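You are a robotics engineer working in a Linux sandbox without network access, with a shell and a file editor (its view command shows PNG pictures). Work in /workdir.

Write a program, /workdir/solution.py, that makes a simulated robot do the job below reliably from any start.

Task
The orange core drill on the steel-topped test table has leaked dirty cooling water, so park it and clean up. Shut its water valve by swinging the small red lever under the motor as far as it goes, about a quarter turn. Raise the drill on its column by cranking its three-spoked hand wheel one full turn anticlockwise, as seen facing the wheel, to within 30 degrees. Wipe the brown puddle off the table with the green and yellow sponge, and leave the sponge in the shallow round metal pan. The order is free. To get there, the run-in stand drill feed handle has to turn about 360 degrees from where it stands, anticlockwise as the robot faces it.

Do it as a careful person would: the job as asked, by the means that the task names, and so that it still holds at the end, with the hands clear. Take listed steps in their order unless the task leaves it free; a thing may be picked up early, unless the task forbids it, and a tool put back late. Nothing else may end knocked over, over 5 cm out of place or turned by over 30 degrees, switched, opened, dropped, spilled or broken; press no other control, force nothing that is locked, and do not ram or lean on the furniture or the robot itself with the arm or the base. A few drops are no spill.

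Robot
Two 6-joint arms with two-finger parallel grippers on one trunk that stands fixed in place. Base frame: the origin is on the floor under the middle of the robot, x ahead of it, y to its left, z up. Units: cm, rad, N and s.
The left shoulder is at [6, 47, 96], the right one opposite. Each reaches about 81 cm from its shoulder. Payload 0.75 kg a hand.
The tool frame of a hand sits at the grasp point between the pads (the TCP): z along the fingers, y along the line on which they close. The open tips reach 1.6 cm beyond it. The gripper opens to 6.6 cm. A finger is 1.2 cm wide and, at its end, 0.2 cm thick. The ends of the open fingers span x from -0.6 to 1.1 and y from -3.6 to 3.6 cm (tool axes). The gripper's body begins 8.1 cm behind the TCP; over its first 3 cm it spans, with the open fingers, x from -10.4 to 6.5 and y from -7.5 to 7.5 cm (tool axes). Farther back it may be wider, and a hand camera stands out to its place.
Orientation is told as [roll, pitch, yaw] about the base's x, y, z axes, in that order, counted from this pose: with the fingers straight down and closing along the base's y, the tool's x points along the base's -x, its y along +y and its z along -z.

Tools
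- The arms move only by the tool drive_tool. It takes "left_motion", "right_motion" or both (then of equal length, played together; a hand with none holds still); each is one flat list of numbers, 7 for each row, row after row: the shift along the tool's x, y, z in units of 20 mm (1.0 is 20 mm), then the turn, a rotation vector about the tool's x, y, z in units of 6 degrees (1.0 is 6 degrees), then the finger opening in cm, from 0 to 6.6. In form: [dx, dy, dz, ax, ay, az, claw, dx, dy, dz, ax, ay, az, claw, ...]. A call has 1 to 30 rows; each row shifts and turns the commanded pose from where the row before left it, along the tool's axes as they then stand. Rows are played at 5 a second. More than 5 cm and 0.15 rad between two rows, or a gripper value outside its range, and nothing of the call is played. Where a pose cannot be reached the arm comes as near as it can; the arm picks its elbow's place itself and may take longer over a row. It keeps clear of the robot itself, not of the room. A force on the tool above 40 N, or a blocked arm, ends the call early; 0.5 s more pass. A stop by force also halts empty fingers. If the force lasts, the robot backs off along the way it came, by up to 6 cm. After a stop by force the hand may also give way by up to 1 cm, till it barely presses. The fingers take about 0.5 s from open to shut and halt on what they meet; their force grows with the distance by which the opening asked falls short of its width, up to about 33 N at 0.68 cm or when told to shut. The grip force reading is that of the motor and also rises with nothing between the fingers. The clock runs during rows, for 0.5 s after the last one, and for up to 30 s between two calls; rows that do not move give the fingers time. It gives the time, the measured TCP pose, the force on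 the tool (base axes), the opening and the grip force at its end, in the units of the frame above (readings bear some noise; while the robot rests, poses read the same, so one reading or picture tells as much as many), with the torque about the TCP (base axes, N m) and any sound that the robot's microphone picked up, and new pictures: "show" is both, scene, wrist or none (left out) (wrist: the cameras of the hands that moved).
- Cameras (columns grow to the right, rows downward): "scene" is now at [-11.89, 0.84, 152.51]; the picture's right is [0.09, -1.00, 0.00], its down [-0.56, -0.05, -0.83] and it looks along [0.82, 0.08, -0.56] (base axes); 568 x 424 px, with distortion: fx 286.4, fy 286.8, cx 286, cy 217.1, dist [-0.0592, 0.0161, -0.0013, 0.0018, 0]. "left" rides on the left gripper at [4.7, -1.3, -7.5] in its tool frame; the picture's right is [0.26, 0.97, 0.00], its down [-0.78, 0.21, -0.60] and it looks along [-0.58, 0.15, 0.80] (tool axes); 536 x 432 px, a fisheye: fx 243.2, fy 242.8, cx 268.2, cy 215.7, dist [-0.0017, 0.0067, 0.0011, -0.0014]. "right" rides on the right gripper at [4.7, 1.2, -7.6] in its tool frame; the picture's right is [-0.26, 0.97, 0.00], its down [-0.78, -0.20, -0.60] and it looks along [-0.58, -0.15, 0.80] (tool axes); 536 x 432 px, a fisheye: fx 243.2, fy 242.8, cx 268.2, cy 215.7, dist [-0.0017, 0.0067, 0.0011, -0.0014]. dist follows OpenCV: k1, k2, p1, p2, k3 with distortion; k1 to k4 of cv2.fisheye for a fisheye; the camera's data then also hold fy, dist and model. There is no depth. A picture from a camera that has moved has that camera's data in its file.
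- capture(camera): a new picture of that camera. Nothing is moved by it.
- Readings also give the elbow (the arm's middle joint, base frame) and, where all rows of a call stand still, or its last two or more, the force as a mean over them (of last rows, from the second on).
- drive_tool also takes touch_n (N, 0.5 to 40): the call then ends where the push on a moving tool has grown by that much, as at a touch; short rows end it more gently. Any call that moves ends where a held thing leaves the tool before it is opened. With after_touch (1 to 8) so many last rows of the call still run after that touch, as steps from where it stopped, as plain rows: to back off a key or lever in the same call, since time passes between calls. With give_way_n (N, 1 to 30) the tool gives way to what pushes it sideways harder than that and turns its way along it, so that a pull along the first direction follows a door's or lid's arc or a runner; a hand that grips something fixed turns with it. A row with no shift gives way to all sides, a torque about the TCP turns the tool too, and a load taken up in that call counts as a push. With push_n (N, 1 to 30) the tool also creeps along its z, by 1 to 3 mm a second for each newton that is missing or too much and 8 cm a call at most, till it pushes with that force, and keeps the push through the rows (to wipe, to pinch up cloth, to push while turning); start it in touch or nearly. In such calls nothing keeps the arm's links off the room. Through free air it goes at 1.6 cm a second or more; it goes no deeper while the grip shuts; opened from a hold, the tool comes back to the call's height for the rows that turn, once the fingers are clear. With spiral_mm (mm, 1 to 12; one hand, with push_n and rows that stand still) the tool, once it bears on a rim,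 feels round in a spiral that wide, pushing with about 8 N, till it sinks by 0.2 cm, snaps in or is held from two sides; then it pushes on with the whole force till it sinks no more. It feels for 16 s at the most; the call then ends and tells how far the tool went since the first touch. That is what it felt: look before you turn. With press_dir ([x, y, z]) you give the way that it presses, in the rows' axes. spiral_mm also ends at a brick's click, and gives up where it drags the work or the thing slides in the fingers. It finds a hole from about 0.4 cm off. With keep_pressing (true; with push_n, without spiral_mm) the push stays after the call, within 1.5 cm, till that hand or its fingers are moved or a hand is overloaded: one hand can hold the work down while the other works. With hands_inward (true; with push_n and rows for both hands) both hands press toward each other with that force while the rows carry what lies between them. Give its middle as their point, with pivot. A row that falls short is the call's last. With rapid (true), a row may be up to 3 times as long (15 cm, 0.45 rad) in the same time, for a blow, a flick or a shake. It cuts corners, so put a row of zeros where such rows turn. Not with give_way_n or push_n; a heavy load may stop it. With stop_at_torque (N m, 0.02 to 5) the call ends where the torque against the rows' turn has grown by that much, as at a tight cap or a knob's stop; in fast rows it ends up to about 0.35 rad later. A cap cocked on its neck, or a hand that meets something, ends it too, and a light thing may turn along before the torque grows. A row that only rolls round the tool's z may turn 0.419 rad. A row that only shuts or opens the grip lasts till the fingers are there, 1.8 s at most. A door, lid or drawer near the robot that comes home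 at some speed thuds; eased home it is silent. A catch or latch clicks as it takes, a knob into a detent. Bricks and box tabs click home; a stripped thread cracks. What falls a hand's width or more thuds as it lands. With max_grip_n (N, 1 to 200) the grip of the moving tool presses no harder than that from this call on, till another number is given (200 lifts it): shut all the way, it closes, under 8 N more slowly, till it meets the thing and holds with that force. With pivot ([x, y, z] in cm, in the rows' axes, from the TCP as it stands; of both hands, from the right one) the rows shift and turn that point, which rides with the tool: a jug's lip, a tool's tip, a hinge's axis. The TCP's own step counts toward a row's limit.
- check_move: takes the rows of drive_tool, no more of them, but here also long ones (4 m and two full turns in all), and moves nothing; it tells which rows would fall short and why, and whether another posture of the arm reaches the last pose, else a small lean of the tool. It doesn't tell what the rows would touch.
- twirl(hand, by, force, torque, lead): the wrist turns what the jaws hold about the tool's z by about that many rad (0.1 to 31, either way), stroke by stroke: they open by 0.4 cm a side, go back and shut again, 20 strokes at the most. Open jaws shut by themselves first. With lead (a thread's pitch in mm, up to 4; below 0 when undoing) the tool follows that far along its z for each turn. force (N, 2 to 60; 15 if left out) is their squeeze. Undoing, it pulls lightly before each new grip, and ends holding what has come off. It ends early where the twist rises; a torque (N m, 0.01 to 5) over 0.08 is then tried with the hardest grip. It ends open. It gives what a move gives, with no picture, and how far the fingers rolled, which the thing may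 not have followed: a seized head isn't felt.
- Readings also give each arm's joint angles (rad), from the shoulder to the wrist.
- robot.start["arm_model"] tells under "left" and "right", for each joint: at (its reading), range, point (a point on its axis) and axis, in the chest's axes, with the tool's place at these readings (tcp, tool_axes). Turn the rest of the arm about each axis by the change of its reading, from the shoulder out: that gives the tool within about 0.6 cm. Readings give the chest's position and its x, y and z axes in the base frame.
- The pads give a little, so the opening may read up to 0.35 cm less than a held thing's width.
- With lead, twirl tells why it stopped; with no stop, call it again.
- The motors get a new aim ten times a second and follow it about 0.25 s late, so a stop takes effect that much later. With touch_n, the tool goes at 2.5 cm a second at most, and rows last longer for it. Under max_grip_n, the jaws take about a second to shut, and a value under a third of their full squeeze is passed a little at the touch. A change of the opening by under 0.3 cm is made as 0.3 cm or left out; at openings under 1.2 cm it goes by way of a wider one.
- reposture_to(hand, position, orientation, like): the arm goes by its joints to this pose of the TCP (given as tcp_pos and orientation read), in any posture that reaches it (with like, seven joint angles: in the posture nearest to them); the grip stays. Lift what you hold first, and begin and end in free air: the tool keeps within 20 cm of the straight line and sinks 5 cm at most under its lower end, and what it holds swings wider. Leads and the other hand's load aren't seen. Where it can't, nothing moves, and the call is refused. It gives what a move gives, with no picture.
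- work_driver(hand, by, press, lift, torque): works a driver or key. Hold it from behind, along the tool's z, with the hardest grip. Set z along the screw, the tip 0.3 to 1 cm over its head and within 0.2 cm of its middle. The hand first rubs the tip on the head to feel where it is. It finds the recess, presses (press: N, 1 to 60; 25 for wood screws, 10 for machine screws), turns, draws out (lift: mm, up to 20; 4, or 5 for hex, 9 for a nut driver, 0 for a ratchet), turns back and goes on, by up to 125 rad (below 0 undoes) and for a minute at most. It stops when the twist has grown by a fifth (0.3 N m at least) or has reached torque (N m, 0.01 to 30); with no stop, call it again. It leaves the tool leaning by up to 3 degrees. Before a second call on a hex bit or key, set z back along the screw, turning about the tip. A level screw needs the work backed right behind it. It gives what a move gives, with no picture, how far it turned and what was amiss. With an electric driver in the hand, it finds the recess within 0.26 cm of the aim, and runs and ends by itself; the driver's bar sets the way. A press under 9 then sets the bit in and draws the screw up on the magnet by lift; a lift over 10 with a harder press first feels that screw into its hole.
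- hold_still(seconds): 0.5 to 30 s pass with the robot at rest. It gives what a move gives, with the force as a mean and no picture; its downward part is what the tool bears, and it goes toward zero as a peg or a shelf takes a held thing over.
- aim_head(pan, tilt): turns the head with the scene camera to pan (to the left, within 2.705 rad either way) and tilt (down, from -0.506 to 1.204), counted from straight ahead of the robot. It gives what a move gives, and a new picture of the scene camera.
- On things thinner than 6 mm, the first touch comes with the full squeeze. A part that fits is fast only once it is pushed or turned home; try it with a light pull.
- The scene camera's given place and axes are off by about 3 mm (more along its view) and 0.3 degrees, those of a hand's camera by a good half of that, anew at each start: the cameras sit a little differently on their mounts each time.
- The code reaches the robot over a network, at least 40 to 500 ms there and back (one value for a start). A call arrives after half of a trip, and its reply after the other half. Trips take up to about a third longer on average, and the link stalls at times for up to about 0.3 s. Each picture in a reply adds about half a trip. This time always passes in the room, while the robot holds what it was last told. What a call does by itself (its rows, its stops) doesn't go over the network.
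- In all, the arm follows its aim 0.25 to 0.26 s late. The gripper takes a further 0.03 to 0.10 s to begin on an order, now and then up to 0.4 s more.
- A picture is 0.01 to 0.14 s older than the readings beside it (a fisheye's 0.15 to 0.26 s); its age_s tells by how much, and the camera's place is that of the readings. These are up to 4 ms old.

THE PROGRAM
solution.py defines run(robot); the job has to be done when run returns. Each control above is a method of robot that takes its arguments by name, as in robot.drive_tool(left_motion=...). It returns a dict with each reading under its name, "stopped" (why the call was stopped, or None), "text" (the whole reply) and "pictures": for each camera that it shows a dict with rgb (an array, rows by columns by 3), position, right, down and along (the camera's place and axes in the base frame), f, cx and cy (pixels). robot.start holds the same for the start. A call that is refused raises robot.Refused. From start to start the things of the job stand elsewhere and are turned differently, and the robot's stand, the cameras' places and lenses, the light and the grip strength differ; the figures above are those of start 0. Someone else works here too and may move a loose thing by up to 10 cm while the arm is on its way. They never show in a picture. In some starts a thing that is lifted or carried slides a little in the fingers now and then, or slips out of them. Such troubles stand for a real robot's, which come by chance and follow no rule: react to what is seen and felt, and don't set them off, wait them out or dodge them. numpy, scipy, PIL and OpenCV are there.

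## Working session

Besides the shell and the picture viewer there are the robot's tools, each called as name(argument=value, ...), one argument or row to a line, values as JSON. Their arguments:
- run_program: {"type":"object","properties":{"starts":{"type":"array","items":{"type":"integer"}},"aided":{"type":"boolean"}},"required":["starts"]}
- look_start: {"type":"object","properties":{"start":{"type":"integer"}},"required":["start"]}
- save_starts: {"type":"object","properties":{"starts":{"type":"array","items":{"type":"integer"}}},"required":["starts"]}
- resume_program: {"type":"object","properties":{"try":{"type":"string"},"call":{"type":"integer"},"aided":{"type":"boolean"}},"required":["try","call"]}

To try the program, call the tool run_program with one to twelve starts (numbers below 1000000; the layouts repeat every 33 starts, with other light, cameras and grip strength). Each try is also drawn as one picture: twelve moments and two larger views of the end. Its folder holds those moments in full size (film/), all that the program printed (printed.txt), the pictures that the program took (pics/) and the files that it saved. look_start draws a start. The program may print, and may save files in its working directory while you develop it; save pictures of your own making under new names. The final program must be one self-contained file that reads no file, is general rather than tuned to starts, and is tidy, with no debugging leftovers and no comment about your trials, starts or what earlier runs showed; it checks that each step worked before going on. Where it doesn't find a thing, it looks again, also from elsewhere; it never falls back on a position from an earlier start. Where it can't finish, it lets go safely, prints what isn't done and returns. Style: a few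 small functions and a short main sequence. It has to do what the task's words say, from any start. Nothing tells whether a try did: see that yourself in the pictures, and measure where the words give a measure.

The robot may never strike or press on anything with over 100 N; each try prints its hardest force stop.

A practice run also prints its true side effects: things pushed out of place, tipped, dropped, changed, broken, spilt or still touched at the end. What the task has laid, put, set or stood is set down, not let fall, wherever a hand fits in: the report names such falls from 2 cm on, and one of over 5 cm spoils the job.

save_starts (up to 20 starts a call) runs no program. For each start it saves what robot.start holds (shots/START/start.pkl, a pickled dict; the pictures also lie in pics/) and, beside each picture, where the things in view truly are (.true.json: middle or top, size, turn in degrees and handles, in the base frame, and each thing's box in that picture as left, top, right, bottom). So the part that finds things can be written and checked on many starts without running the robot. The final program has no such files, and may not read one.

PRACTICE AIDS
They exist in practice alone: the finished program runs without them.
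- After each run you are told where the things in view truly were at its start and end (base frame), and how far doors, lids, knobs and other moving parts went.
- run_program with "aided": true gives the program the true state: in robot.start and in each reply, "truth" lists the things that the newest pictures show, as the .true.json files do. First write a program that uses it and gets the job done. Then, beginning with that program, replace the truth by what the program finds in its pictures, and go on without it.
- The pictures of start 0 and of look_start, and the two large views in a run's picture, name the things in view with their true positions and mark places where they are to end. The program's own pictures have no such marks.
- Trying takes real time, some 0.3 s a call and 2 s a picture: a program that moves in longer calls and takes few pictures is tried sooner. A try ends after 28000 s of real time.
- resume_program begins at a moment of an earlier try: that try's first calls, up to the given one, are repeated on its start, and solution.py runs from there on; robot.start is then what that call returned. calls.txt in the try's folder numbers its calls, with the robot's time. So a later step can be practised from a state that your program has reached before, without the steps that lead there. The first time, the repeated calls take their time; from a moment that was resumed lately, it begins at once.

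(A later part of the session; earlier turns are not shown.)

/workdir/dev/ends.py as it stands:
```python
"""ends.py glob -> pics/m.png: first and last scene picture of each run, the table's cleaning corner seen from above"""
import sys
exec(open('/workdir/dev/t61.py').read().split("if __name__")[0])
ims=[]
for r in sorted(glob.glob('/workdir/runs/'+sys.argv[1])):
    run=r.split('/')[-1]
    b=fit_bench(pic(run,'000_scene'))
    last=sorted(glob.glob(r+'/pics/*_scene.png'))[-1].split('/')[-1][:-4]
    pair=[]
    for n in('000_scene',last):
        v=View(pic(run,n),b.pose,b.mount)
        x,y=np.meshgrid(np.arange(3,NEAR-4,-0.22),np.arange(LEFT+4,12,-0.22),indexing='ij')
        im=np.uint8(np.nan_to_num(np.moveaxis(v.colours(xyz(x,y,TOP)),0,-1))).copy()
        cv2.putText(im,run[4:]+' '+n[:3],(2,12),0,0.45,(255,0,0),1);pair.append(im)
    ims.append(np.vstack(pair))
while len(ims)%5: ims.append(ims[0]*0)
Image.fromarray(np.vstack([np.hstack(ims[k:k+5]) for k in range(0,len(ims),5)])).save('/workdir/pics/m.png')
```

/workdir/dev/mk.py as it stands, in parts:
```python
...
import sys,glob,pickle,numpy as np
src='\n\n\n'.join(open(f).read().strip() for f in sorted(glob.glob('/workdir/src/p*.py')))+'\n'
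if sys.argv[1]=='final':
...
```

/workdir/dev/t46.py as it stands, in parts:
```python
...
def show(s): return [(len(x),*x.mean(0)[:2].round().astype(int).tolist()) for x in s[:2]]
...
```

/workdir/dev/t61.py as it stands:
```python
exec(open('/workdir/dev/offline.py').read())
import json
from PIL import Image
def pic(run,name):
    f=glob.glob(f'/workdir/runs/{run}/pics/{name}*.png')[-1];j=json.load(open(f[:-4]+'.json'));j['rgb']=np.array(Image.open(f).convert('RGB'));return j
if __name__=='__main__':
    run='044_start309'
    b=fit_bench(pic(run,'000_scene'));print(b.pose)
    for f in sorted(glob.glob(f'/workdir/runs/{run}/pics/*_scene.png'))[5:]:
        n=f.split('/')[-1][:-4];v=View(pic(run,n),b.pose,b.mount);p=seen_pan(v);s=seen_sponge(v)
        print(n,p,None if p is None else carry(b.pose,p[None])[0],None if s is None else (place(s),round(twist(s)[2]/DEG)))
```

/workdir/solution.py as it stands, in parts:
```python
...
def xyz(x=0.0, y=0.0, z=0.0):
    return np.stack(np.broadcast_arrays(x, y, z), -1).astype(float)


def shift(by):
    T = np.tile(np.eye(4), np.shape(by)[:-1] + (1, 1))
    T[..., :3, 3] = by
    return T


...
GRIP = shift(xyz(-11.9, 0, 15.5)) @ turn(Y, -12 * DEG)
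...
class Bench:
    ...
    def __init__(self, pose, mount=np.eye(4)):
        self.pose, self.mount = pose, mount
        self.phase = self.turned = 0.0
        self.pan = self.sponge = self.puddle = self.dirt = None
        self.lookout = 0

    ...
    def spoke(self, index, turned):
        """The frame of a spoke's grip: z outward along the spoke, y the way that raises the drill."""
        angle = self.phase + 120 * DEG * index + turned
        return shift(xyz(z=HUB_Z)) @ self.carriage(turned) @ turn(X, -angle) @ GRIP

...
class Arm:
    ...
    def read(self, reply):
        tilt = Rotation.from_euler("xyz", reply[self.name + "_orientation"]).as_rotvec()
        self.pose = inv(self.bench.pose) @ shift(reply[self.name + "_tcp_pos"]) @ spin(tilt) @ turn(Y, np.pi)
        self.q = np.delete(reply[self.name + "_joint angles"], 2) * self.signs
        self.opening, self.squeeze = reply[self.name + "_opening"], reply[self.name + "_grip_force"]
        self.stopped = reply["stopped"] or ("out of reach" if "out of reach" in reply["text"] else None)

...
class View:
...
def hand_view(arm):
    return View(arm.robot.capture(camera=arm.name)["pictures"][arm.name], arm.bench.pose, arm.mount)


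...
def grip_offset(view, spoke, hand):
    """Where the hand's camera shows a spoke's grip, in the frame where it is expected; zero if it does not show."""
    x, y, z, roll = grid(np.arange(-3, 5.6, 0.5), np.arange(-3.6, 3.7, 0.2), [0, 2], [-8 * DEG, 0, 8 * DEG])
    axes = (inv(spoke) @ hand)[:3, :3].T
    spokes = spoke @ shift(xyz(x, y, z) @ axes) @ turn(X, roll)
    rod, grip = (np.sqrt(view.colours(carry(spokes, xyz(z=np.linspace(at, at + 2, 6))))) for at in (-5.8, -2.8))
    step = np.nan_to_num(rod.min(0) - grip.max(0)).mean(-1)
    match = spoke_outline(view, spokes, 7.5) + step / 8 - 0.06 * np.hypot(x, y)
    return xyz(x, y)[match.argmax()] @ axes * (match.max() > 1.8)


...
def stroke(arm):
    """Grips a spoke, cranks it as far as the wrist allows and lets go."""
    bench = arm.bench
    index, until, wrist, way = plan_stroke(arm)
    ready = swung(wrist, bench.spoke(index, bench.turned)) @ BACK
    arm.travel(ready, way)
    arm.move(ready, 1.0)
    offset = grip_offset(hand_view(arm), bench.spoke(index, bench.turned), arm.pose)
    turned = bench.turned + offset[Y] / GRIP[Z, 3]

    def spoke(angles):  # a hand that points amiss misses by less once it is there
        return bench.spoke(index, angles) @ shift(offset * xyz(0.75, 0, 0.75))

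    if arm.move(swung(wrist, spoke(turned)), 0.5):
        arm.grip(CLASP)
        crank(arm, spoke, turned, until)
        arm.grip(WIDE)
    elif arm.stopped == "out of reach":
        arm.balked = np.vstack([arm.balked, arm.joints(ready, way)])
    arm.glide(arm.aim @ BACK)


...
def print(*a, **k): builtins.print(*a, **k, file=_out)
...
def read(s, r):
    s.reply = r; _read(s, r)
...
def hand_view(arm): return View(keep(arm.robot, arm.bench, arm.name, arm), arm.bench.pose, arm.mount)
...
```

```bash
cd /workdir && for r in runs/066*; do echo "== $r"; sed -n '/^facing/,$p' $r/log.txt | grep -v "travel\|view \|REFUSED\|grip<" | cut -c1-175; done
```

```text
== runs/066_start105
facing z [ 84. -48. -26.] y [-50. -87.   0.] 1
105.9 r move<shut_valve<ca n1 [-5.9 -5.9 99.9] lag [ 0.2  0.  -0. ] F [-4  0  6] op 6.6/0 [ -2 -30 161 -89  67 -51] valve None 
   > seen_lever [1.9 1.3 1. ] 4.4
107.1 r move<shut_valve<ca n3 [ -4.   -4.6 101.1] lag [0.4 0.2 0.4] F [-9 -4  0] op 6.6/0 [ -3 -27 157 -90  66 -53] valve None 
   > seen_lever [-0.1  0.1  0.6] 5.2
110.3 r move<push_lever<sh n5 [-2.2 -8.5 99.3] lag [ 0.2 -0.2 -0. ] F [-2  2  6] op 0.0/26 [ -20  -24  159 -105   55  -45] valve None 
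111.6 r move<push_lever<sh n3 [ -0.2 -10.   98.6] lag [0.6 0.1 0.4] F [-25   1   2] op 0.0/25 [ -28  -19  157 -114   51  -39] valve None 
118.9 r push_lever<shut_va n31 [  0.2  -3.7 101.6] lag [0.3 0.2 3. ] F [  1  -6 -14] op 0.0/25 [ -23  -22  162 -137   54  -26] valve None 
120.4 r push_lever<shut_va n5 [  0.4  -5.4 100.7] lag [0.2 0.  0.5] F [-7  0 -4] op 0.0/25 [ -24  -23  160 -127   49  -31] valve None 
121.8 r push_lever<shut_va n4 [ -4.   -3.9 101.6] lag [-0.2 -0.   0.4] F [12  4 -3] op 0.0/25 [  -9  -34  164 -107   55  -46] valve None 
125.3 r move<shut_valve<ca n7 [ -4.2  -4.5 101.8] lag [0.2 0.2 0.3] F [-5 -9  0] op 6.6/0 [ -3 -28 156 -89  67 -54] valve None 
   > seen_lever [-0.3 -0.4 -0. ] 85.2
None
== runs/066_start451
facing z [ 97. -26.   0.] y [-26. -97.   0.] -1
197.1 r move<shut_valve<ca n2 [-6.6 -7.1 98.7] lag [0.4 0.  0.8] F [-14  -6   4] op 6.6/0 [ 27  37  89  58 -54 137] valve None 
   > seen_lever [2.8 4.3 0. ] 6.3
199.9 r move<shut_valve<ca n5 [-3.7 -2.7 98.6] lag [0.2 0.3 1. ] F [-17  -9   2] op 6.6/0 [ 30  45  74  65 -52 128] valve None 
   > seen_lever [-0.1 -0.4  0.8] 4.4
204.6 r move<push_lever<sh n4 [-1.4 -6.6 98.3] lag [0.3 0.  1.1] F [-18  -7   4] op 0.0/24 [ 25  45  74  61 -48 130] valve None 
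206.2 r move<push_lever<sh n3 [ 1.  -7.3 98.1] lag [0.2 0.  1.1] F [-22  -8   3] op 0.0/24 [ 23  49  66  62 -45 127] valve None 
212.6 r push_lever<shut_va n27 [  1.3  -1.3 101. ] lag [-0.1  0.1  3.6] F [-29 -11  -1] op 0.0/23 [ 23  51  66  30 -44 150] valve None 
214.7 r push_lever<shut_va n5 [ 1.4 -3.  98. ] lag [-0.1  0.   3.2] F [17  8 -7] op 0.0/23 [ 24  51  67  43 -41 142] valve None 
216.5 r push_lever<shut_va n4 [-3.5 -2.8 97.2] lag [-0.2  0.   3.4] F [19  8 -7] op 0.0/23 [ 26  44  83  41 -48 147] valve None 
220.8 r move<shut_valve<ca n6 [-3.9 -3.1 99.4] lag [-0.1  0.   3.8] F [ 0 -1 -7] op 6.6/0 [ 30  43  75  64 -52 128] valve None 
   > seen_lever [-0.1 -0.1  0. ] 84.3
None
== runs/066_start468
facing z [84. 48. 26.] y [ 50. -87.   0.] 1
141.6 r move<shut_valve<ca n2 [ -5.8 -10.5  97.3] lag [-0.2  0.2  0.7] F [  2  -7 -14] op 6.6/0 [-102   21  155   94  105    5] valve None 
   > seen_lever [-0.5  3.1  0.6] 5.7
143.4 r move<shut_valve<ca n3 [-6.3 -7.6 98. ] lag [-0.1  0.2  0.5] F [  1  -6 -16] op 6.6/0 [-98  18 160  98 105   2] valve None 
   > seen_lever [0.5 0.  0.1] 4.8
147.2 r move<push_lever<sh n3 [-3.6 -8.4 97.7] lag [ 0.2 -0.2  0.1] F [-7  3  7] op 0.0/26 [-92  19 156 103 104   4] valve None 
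148.7 r move<push_lever<sh n3 [-1.5 -7.2 98.2] lag [ 0.1 -0.1  0.8] F [ -4   1 -13] op 0.0/25 [-85  18 155 112 102   8] valve None 
153.7 r push_lever<shut_va n21 [ -1.2  -2.6 100.9] lag [-0.3  0.8  3. ] F [-2  2 -3] op 1.0/0 [-75  15 153 114 106  13] valve None STOP 21 : F at 43 N 
155.2 r push_lever<shut_va n3 [ -1.5  -3.8 100.3] lag [ 0.1 -0.1  0.1] F [-2  4 -7] op 0.0/0 [-79  15 153 111 104   8] valve None 
156.8 r push_lever<shut_va n4 [-5.  -6.8 99.2] lag [-0.2  0.  -0.3] F [ 4 -2  7] op 0.0/0 [-93  18 154  96 108   3] valve None 
160.5 r move<shut_valve<ca n5 [-5.6 -7.9 98.3] lag [-0.   0.1  0.1] F [  4  -4 -16] op 6.6/0 [-96  17 160 101 105   2] valve None 
   > seen_lever [-0.9 -0.5 -0.1] 87.6
None
== runs/066_start501
facing z [ 84. -48. -26.] y [-50. -87.   0.] 1
110.3 r move<shut_valve<ca n1 [ -5.9  -5.9 100. ] lag [ 0.1  0.  -0.1] F [-4  2  7] op 6.6/0 [ -5 -30 161 -91  65 -51] valve None 
   > seen_lever [1.1 1.9 1.1] 4.8
111.6 r move<shut_valve<ca n3 [ -4.7  -3.9 100.9] lag [0.2 0.3 0.4] F [-4 -9  0] op 6.6/0 [ -2 -26 156 -89  67 -53] valve None 
   > seen_lever [ 0.2 -0.2  0.2] 5.7
114.9 r move<push_lever<sh n5 [-2.5 -8.2 99.1] lag [ 0.  -0.  -0.1] F [-1  3  6] op 0.0/23 [ -20  -23  159 -106   55  -43] valve None 
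116.2 r move<push_lever<sh n3 [-0.6 -9.4 98.4] lag [0.5 0.2 0.4] F [-28   5   2] op 0.0/23 [ -27  -18  157 -113   52  -38] valve None 
122.7 r push_lever<shut_va n30 [ -0.3  -3.2 101.6] lag [0.3 0.1 2.7] F [  4  -4 -11] op 0.0/23 [ -22  -21  162 -136   55  -25] valve None 
124.3 r push_lever<shut_va n5 [ -0.2  -4.8 100.2] lag [ 0.3 -0.1  0.7] F [-4  1 -7] op 0.0/24 [ -23  -22  160 -126   50  -31] valve None 
125.7 r push_lever<shut_va n4 [ -4.3  -3.2 101.3] lag [-0.2 -0.2  0.4] F [12  4 -3] op 0.0/23 [  -8  -32  163 -107   57  -45] valve None 
129.2 r move<shut_valve<ca n7 [ -4.6  -4.1 101.6] lag [0.2 0.1 0.3] F [ -4 -10  -1] op 6.6/0 [ -3 -28 156 -88  67 -54] valve None 
   > seen_lever [-0.3 -0.1  0.1] 84.3
None
== runs/066_start523
facing z [ 87. -50.   0.] y [-43. -75. -50.] 1
101.0 l move<shut_valve<ca n3 [-5.9 -5.6 97.7] lag [ 0.1 -0.1  3.7] F [-3  2 -9] op 6.6/0 [-21  39  87 128  48  70] valve None 
102.2 l move<shut_valve<ca n1 [-5.9 -5.7 98.9] lag [0.1 0.1 3.7] F [ 1 -3 -8] op 6.6/0 [-21  38  87 128  48  70] valve None 
   > seen_lever [0.8 0.  0.4] 8.1
106.3 l move<push_lever<sh n6 [-3.  -9.6 97.7] lag [ 0.3 -0.   1.1] F [-10  18   4] op 0.0/25 [-20  47  71 124  44  77] valve None 
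107.7 l move<push_lever<sh n3 [ -0.7 -10.7  97.7] lag [ 0.2 -0.   1.2] F [-12  19   3] op 0.0/24 [-18  51  63 122  40  80] valve None 
113.9 l push_lever<shut_va n27 [ -0.7  -5.1 101. ] lag [0.1 0.2 3.4] F [-5 11 -4] op 0.0/25 [-19  52  67 125  65  77] valve None 
115.7 l push_lever<shut_va n5 [-0.5 -6.7 97.7] lag [-0.1  0.1  3.2] F [  5 -11  -8] op 0.0/25 [-19  52  67 120  56  80] valve None 
117.3 l push_lever<shut_va n4 [-5.1 -5.2 97.1] lag [-0.2  0.2  3.2] F [  9 -20  -8] op 0.0/26 [-23  46  79 120  62  76] valve None 
121.0 l move<shut_valve<ca n6 [-5.2 -5.5 99.2] lag [0.  0.2 3.1] F [  7 -17  -7] op 6.6/0 [-20  38  87 129  48  70] valve None 
   > seen_lever [-0.2 -0.   0. ] 88.4
None
== runs/066_start534
facing z [97. 26.  0.] y [ 22. -84. -50.] 1
127.6 r move<shut_valve<ca n2 [-6.5 -9.5 99. ] lag [ 0.2 -0.1  0.5] F [ -3  -2 -15] op 6.6/0 [-102  -11  167  106   83   52] valve None 
   > seen_lever [ 0.4  3.8 -0.1] 5.7
129.3 r move<shut_valve<ca n4 [-6.1 -5.6 98.9] lag [0.  0.1 0.3] F [  4 -11 -13] op 6.6/0 [-87 -16 172 120  78  49] valve None 
   > seen_lever [ 0.1 -0.1  0.2] 5.7
132.3 r move<push_lever<sh n3 [-3.6 -7.2 97.9] lag [ 0.3 -0.2  0.3] F [-8  3  8] op 0.0/26 [-85  -5 167 124  81  44] valve None 
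133.5 r move<push_lever<sh n3 [-1.  -6.6 97.5] lag [ 0.3 -0.1  0.2] F [-9  3  5] op 0.0/26 [-76  -1 164 133  78  43] valve None 
139.4 r push_lever<shut_va n26 [ -1.   -1.  101.2] lag [ 0.3 -0.2  1.8] F [-6  2 -9] op 0.0/25 [-68  -1 162 129  88  44] valve None 
140.8 r push_lever<shut_va n4 [-0.8 -2.9 99.5] lag [-0.  -0.2  0.1] F [3 0 2] op 0.0/26 [-72  -1 162 129  84  43] valve None 
142.2 r push_lever<shut_va n4 [-5.1 -5.3 98.6] lag [-0.3  0.2  0.5] F [ 8 -3 -8] op 0.0/26 [-89  -1 167 112  89  43] valve None 
145.4 r move<shut_valve<ca n5 [-6.  -5.6 99. ] lag [-0.1  0.1  0.4] F [  6 -10 -13] op 6.6/0 [-87 -16 172 121  78  49] valve None 
   > seen_lever [-1.  -0.8  0.2] 87.5
None
== runs/066_start86
facing z [100.   0.   0.] y [  0. -87.  50.] -1
109.6 r move<shut_valve<ca n2 [-6.7 -8.5 99. ] lag [ 0.3 -0.   1. ] F [-18  -4   3] op 6.6/0 [ 17  41  80  30 -35 125] valve None 
   > seen_lever [ 0.7 -2.  -0.8] 12.5
111.1 r move<shut_valve<ca n2 [ -5.8 -10.5  98.1] lag [ 0.2 -0.   1.1] F [-18  -3   3] op 6.6/0 [ 15  43  79  27 -35 127] valve None 
   > seen_lever [-0.1  0.   0.1] 12.5
114.5 r move<push_lever<sh n3 [ -3.5 -12.2  96.7] lag [ 0.3 -0.1  1.2] F [-20  -3   4] op 0.0/26 [ 12  47  73  23 -32 130] valve None 
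115.9 r move<push_lever<sh n3 [ -1.1 -12.2  96.7] lag [ 0.3 -0.1  1.2] F [-23  -4   5] op 0.0/26 [ 12  52  63  25 -28 127] valve None 
121.8 r push_lever<shut_va n26 [ -0.5  -7.7 100.8] lag [-0.2  0.5  3.1] F [-28  -7   0] op 0.0/26 [ 11  57  55  -5 -36 153] valve None 
123.3 r push_lever<shut_va n4 [-0.6 -8.7 96. ] lag [-0.1  0.   4.3] F [ 27   5 -10] op 0.0/26 [ 11  57  59   2 -30 148] valve None 
124.8 r push_lever<shut_va n4 [-5.3 -9.7 95.8] lag [-0.2  0.1  3.9] F [21  4 -9] op 0.0/26 [ 11  48  78   2 -40 148] valve None 
128.4 r move<shut_valve<ca n6 [ -6.1 -10.4  97.9] lag [-0.2  0.1  3.8] F [14  4 -9] op 6.6/0 [ 15  43  80  26 -35 129] valve None 
   > seen_lever [ 0.3 -0.1  0.2] 92.0
None
== runs/066_start9
facing z [100.   0.   0.] y [  0. -87.  50.] -1
100.8 r move<shut_valve<ca n2 [-6.7 -8.5 98.9] lag [ 0.4 -0.1  0.9] F [-16  -2   3] op 6.6/0 [ 12  31 100  18 -43 137] valve None 
   > seen_lever [ 1.2  0.1 -1.1] 9.5
102.1 r move<shut_valve<ca n2 [-5.4 -8.4 97.7] lag [ 0.4 -0.1  1. ] F [-16  -2   3] op 6.6/0 [ 12  34  97  17 -42 137] valve None 
   > seen_lever [ 0.2 -0.  -0.1] 10.0
105.3 r move<push_lever<sh n3 [ -2.7 -10.4  96.2] lag [ 0.2 -0.1  1.1] F [-18  -2   3] op 0.0/24 [  9  39  90  13 -41 140] valve None 
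106.5 r move<push_lever<sh n3 [ -0.4 -10.3  96. ] lag [ 0.4 -0.2  1.1] F [-19  -2   3] op 0.0/24 [  9  43  83  14 -37 138] valve None 
112.4 r push_lever<shut_va n26 [  0.2  -5.7 100.2] lag [-0.   0.4  2.8] F [-25  -5   1] op 0.0/24 [  8  46  78  -8 -47 155] valve None 
113.8 r push_lever<shut_va n4 [ 0.2 -6.8 96.6] lag [-0.1 -0.1  2.9] F [17  2 -7] op 0.0/24 [  8  46  80  -3 -41 152] valve None 
115.3 r push_lever<shut_va n4 [-4.6 -7.5 95.8] lag [-0.2 -0.2  3. ] F [18  4 -9] op 0.0/23 [  8  39  95  -3 -49 152] valve None 
119.2 r move<shut_valve<ca n6 [-5.3 -8.5 97.5] lag [-0.1  0.1  2.9] F [16  2 -9] op 6.6/0 [ 12  34  97  17 -43 137] valve None 
   > seen_lever [ 0.  -0.1  0.3] 90.0
None
```

```bash
cd /workdir && python3 dev/ends.py '062*'; grep -E "seen_turn|grip_offset|STOP|grip<stroke.*op [0-2]|FAILED" runs/066_start451/log.txt | cut -c1-150
```

```text
   > seen_turn 0.5
   > seen_turn -0.0
   > grip_offset [ 2.5  0.4 -3.2]
 15.8 r grip<stroke<raise_ n3 [ -9.   -9.9 103. ] lag [ 0.2 -0.2  1.1] F [-10  -4  -1] op 2.2/30 [ 29  30  76 106 -58  27]  
   > seen_turn 106.1
   > grip_offset [ 2.4  0.4 -3.2]
 49.3 r grip<stroke<raise_ n3 [ -9.1  -7.9 103.5] lag [ 0.2 -0.3  1.3] F [-15 -10   0] op 2.2/33 [ 29  29  74 117 -55  29]  
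   > seen_turn 216.4
   > grip_offset [ 2.1  0.1 -2.8]
 82.9 r grip<stroke<raise_ n3 [ -9.6  -6.8 104.2] lag [ 0.2 -0.5  1.2] F [-10  -5   0] op 2.3/32 [ 29  28  71 125 -55  32]  
   > seen_turn 279.8
   > grip_offset [-0.  0.  0.]
107.0 r grip<stroke<raise_ n3 [-12.1 -15.6 118.4] lag [0.  0.  0.8] F [-16  -8  -4] op 1.6/0 [ 29  27  68  85 -80  -3]  
   > seen_turn 282.3
   > grip_offset [-0. -0.  0.]
121.2 r grip<stroke<raise_ n3 [-12.  -15.4 119.3] lag [-0.1 -0.   0.7] F [-16  -8  -4] op 1.6/0 [ 29  27  68  83 -80  -4]  
   > seen_turn 277.9
   > grip_offset [-0.  0.  0.]
135.3 r grip<stroke<raise_ n3 [-11.9 -15.7 117.7] lag [-0.1  0.1  0.8] F [-8 -3 -1] op 1.6/1 [ 28  27  69  86 -80  -2]  
   > seen_turn 272.4
   > grip_offset [ 2.4  2.5 -2.8]
149.6 r grip<stroke<raise_ n3 [ -9.5 -13.1 117.6] lag [-0.1 -0.   1.6] F [-23 -11  -2] op 2.2/30 [ 29  28  69  84 -70  -3]  
   > seen_turn 343.3
   > grip_offset [ 2.2  0.5 -2.7]
180.5 r grip<stroke<raise_ n3 [ -9.5  -8.7 107.8] lag [ 0.1 -0.4  1.2] F [-2  0  0] op 2.2/32 [ 29  27  67 120 -61  26]  
   > seen_turn 353.5
```

View /workdir/pics/m.png

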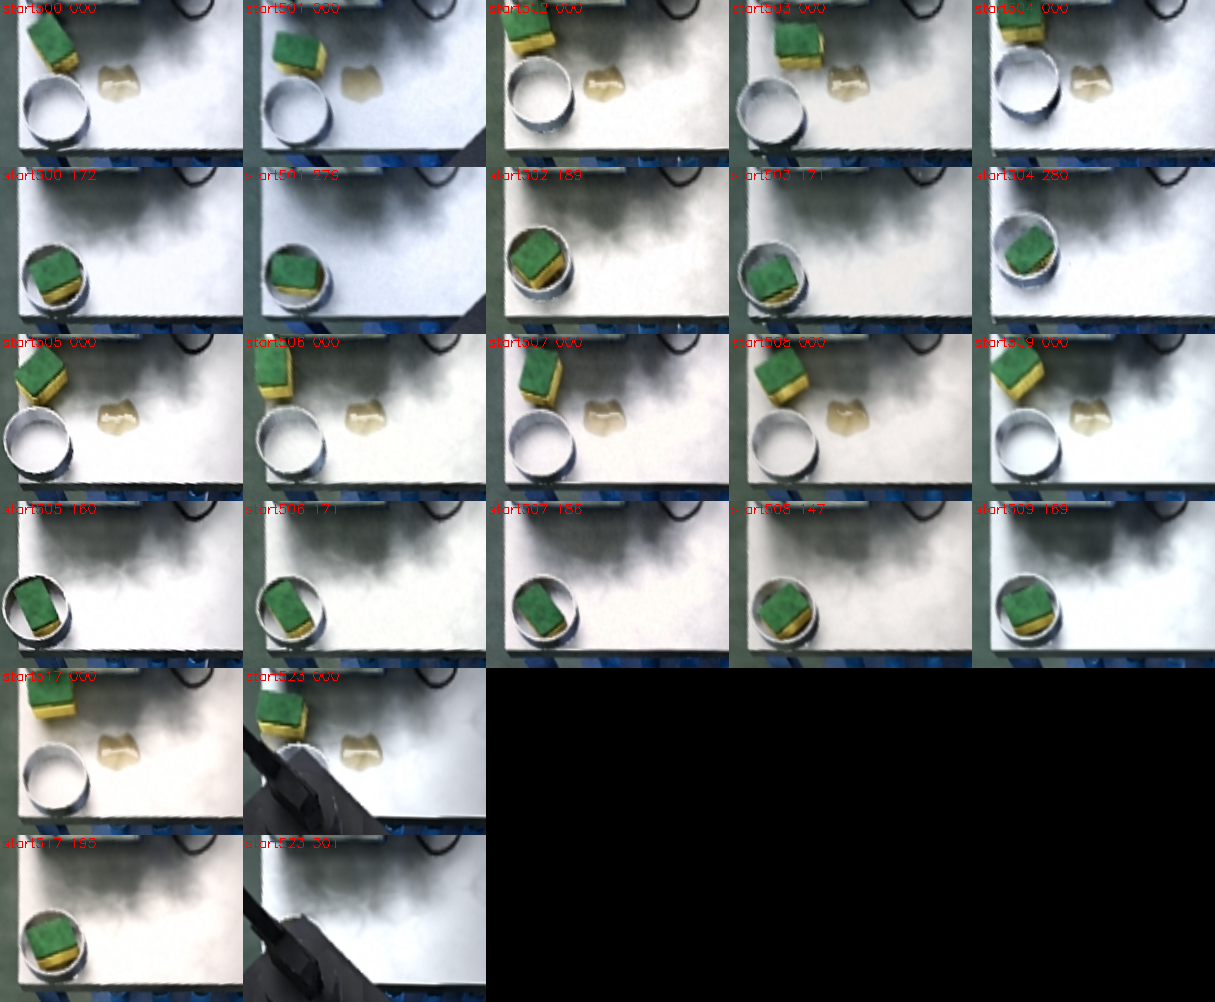

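```bash
cd /workdir && for r in runs/061* runs/063* runs/065* runs/066*; do echo "${r##*/}: $(grep -E "grip_offset|grip<stroke.*op [0-2]" $r/log.txt | sed -E 's/.*grip_offset //; s/.*op ([0-9.]+).*/op\1;/' | tr '\n' ' ' | tr -s ' ')"; done
```

```text
061_start1055: [ 1.5 0.2 -2. ] op2.1; [ 1.5 0.2 -2. ] op2.2; [ 1.8 0.2 -2.4] op2.0; [ 1.9 0.1 -2.4] op2.0; 
061_start270: [ 0.3 2.4 -0.4] op1.9; [0. 1.6 0. ] op1.9; [ 1.4 0.5 -2. ] op1.8; 
061_start429: [-1.5 -0.2 2. ] op2.0; [-1. -0.5 1.2] op1.9; [-1.3 -0.8 1.6] op2.0; 
061_start435: [-0.3 2.2 0.4] op1.9; [-0.3 2.8 0.4] op1.9; [ 0.1 1.4 -0.4] op2.0; 
061_start442: [ 1.2 -0.4 -1.6] op2.2; [ 1. -1.7 -1.6] op2.2; [ 1.1 -0.6 -1.6] op2.2; 
061_start451: [ 2.5 0.4 -3.2] op2.2; [ 2.4 0.3 -3.2] op2.2; [ 2.1 -0.2 -2.8] op2.2; [ 0. 0. -0.] op1.6; [ 2.4 1.9 -2.8] op2.2; [ 2.2 0.3 -2.8] op2.2; 
061_start453: [-1.6 -0.8 2. ] op2.2; [-1.5 -2.1 1.6] op2.2; [-1.6 -2.8 1.6] op2.2; 
061_start468: [ 0.9 0.1 -1.2] op2.1; [ 1.5 -0.1 -2. ] op1.8; [ 1.1 -0.3 -1.6] op1.9; 
063_start501: [-0. 2.6 -0. ] op1.9; [0. 2.6 0. ] op1.9; [-0.5 1.6 0.4] op2.2; 
065_start501: [-0. 2.4 -0. ] op1.9; [0. 3.4 0. ] op1.9; [-0.1 1.2 -0. ] op2.2; 
066_start105: [ 0.6 1.2 -0.8] op2.1; [ 0.3 2.2 -0.4] op2.0; [ 0.3 0.4 -0.4] op2.1; 
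066_start451: [ 2.5 0.4 -3.2] op2.2; [ 2.4 0.4 -3.2] op2.2; [ 2.1 0.1 -2.8] op2.3; [-0. 0. 0.] op1.6; [-0. -0. 0.] op1.6; [-0. 0. 0.] op1.6; [ 2.4 2.5 -2.8] op2.2; [ 2.2 0.5 -2.7] op2.2; 
066_start468: [ 0.9 0.1 -1.2] op2.1; [ 1.5 -0.1 -2. ] op1.9; [ 1.2 -0.1 -1.6] op1.9; 
066_start501: [-0. 2.6 -0. ] op1.9; [0. 3.2 0. ] op1.9; [-0.4 0.6 0.4] op2.1; 
066_start523: [ 0.3 -0.2 -0.4] op2.1; [ 0.2 -0.4 -0.4] op2.1; [-0. -0.4 0. ] op2.2; 
066_start534: [ 0.3 2.2 -0.4] op2.0; [0. 3.2 0. ] op1.9; [-0.4 0.6 0.4] op2.1; 
066_start86: [-0.7 -0.5 0.8] op2.1; [-0.4 -0.8 0.4] op2.2; [-0.4 -0.9 0.4] op2.2; 
066_start9: [ 0.8 -0.7 -1.2] op2.1; [ 0.7 -1.7 -1.2] op2.2; [ 0.5 -0.9 -0.8] op2.2; 
```

```bash
cd /workdir && ls src && python3 - <<'E'
import sys,glob
def sub(a,b):
    fs=[p for p in glob.glob('src/p*.py') if a in open(p).read()]
    assert len(fs)==1,(a,fs)
    s=open(fs[0]).read(); assert s.count(a)==1; open(fs[0],'w').write(s.replace(a,b))
sub("in the frame where it is expected; zero if it does not show.","in the frame where it is expected; None if it does not show.")
sub("    return xyz(x, y)[match.argmax()] @ axes * (match.max() > 1.8)\n","    return xyz(x, y)[match.argmax()] @ axes if match.max() > 1.8 else None\n")
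sub('''    offset = grip_offset(hand_view(arm), bench.spoke(index, bench.turned), arm.pose)
    turned = bench.turned + offset[Y] / GRIP[Z, 3]
''','''    offset = grip_offset(hand_view(arm), bench.spoke(index, bench.turned), arm.pose)
    turned = bench.turned
    if offset is not None:
        turned, bench.spoke_offset = turned + offset[Y] / GRIP[Z, 3], offset * xyz(1, 0, 1)
''')
sub("shift(offset * xyz(0.75, 0, 0.75))","shift(0.75 * bench.spoke_offset)")
sub('''        self.phase = self.turned = 0.0
''','''        self.phase = self.turned = 0.0
        self.spoke_offset = xyz()
''')
E
python3 dev/mk.py final; awk 'length>120' solution.py; diff solution.py solution_062.py; python3 -c "
import ast,re
s=open('solution.py').read(); t=ast.parse(s)
names=set()
for n in ast.walk(t):
    if isinstance(n,(ast.FunctionDef,ast.ClassDef)): names.add(n.name)
for n in t.body:
    if isinstance(n,ast.Assign):
        for x in ast.walk(n.targets[0]):
            if isinstance(x,ast.Name): names.add(x.id)
    if isinstance(n,(ast.Import,ast.ImportFrom)): names|={a.asname or a.name for a in n.names}
print('unused:',[n for n in names if len(re.findall(r'\b'+n+r'\b',s))<2])"
```

```text
p1_base.py
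p2_arm.py
p3_see.py
p4_drill.py
p5_valve.py
p6_table.py
p7_sponge.py
p8_clean.py
p9_main.py
156d155
<         self.spoke_offset = xyz()
624c623
<     """Where the hand's camera shows a spoke's grip, in the frame where it is expected; None if it does not show."""
---
>     """Where the hand's camera shows a spoke's grip, in the frame where it is expected; zero if it does not show."""
631c630
<     return xyz(x, y)[match.argmax()] @ axes if match.max() > 1.8 else None
---
>     return xyz(x, y)[match.argmax()] @ axes * (match.max() > 1.8)
687,689c686
<     turned = bench.turned
<     if offset is not None:
<         turned, bench.spoke_offset = turned + offset[Y] / GRIP[Z, 3], offset * xyz(1, 0, 1)
---
>     turned = bench.turned + offset[Y] / GRIP[Z, 3]
692c689
<         return bench.spoke(index, angles) @ shift(0.75 * bench.spoke_offset)
---
>         return bench.spoke(index, angles) @ shift(offset * xyz(0.75, 0, 0.75))
718c715
< ENTRY, CONTACT = xyz(0, -2.4, -5.0), xyz(0, -1.5, -3.6)
---
> ENTRY, CONTACT = xyz(0, -2.4, -4.5), xyz(0, -1.5, -3.6)
737d733
<     entry = carry(turn(X, start), ENTRY) + facing[:3, Z] * xyz(0, 0.9, 0.9)  # slanted fingers bulge toward the hand
739c735
<     return shift(pivot + np.vstack([entry, arc])) @ facing @ shift(xyz(x=-0.25))
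---
>     return shift(pivot + np.vstack([carry(turn(X, start), ENTRY), arc])) @ facing @ shift(xyz(x=-0.25))
765d760
<     """Swings the lever with the shut fingers, provided that at least their tips have got behind it."""
768,769c763
<     arm.move(path[0], 0.45)
<     if norm(place(path[0] - arm.pose)) < 1.6:
---
>     if arm.move(path[0], 0.45):
unused: ['dijkstra']
```

```bash
cd /workdir && sed -i '/^from scipy.sparse.csgraph import dijkstra$/d' src/p1_base.py && python3 dev/mk.py final && python3 -c "import solution" && head -14 solution.py
```

```text
"""Park the core drill (wheel and valve), wipe up its leak and leave the sponge in the pan.

Units are cm, rad and N. Poses are 4x4 matrices in the bench frame: its origin is on the floor under the
hand wheel's shaft, x runs along that shaft into the bench, y to the left and z up.
"""
from contextlib import suppress

import cv2
import numpy as np
from scipy.ndimage import map_coordinates, maximum_filter1d
from scipy.optimize import least_squares
from scipy.spatial.transform import Rotation

X, Y, Z = 0, 1, 2
```

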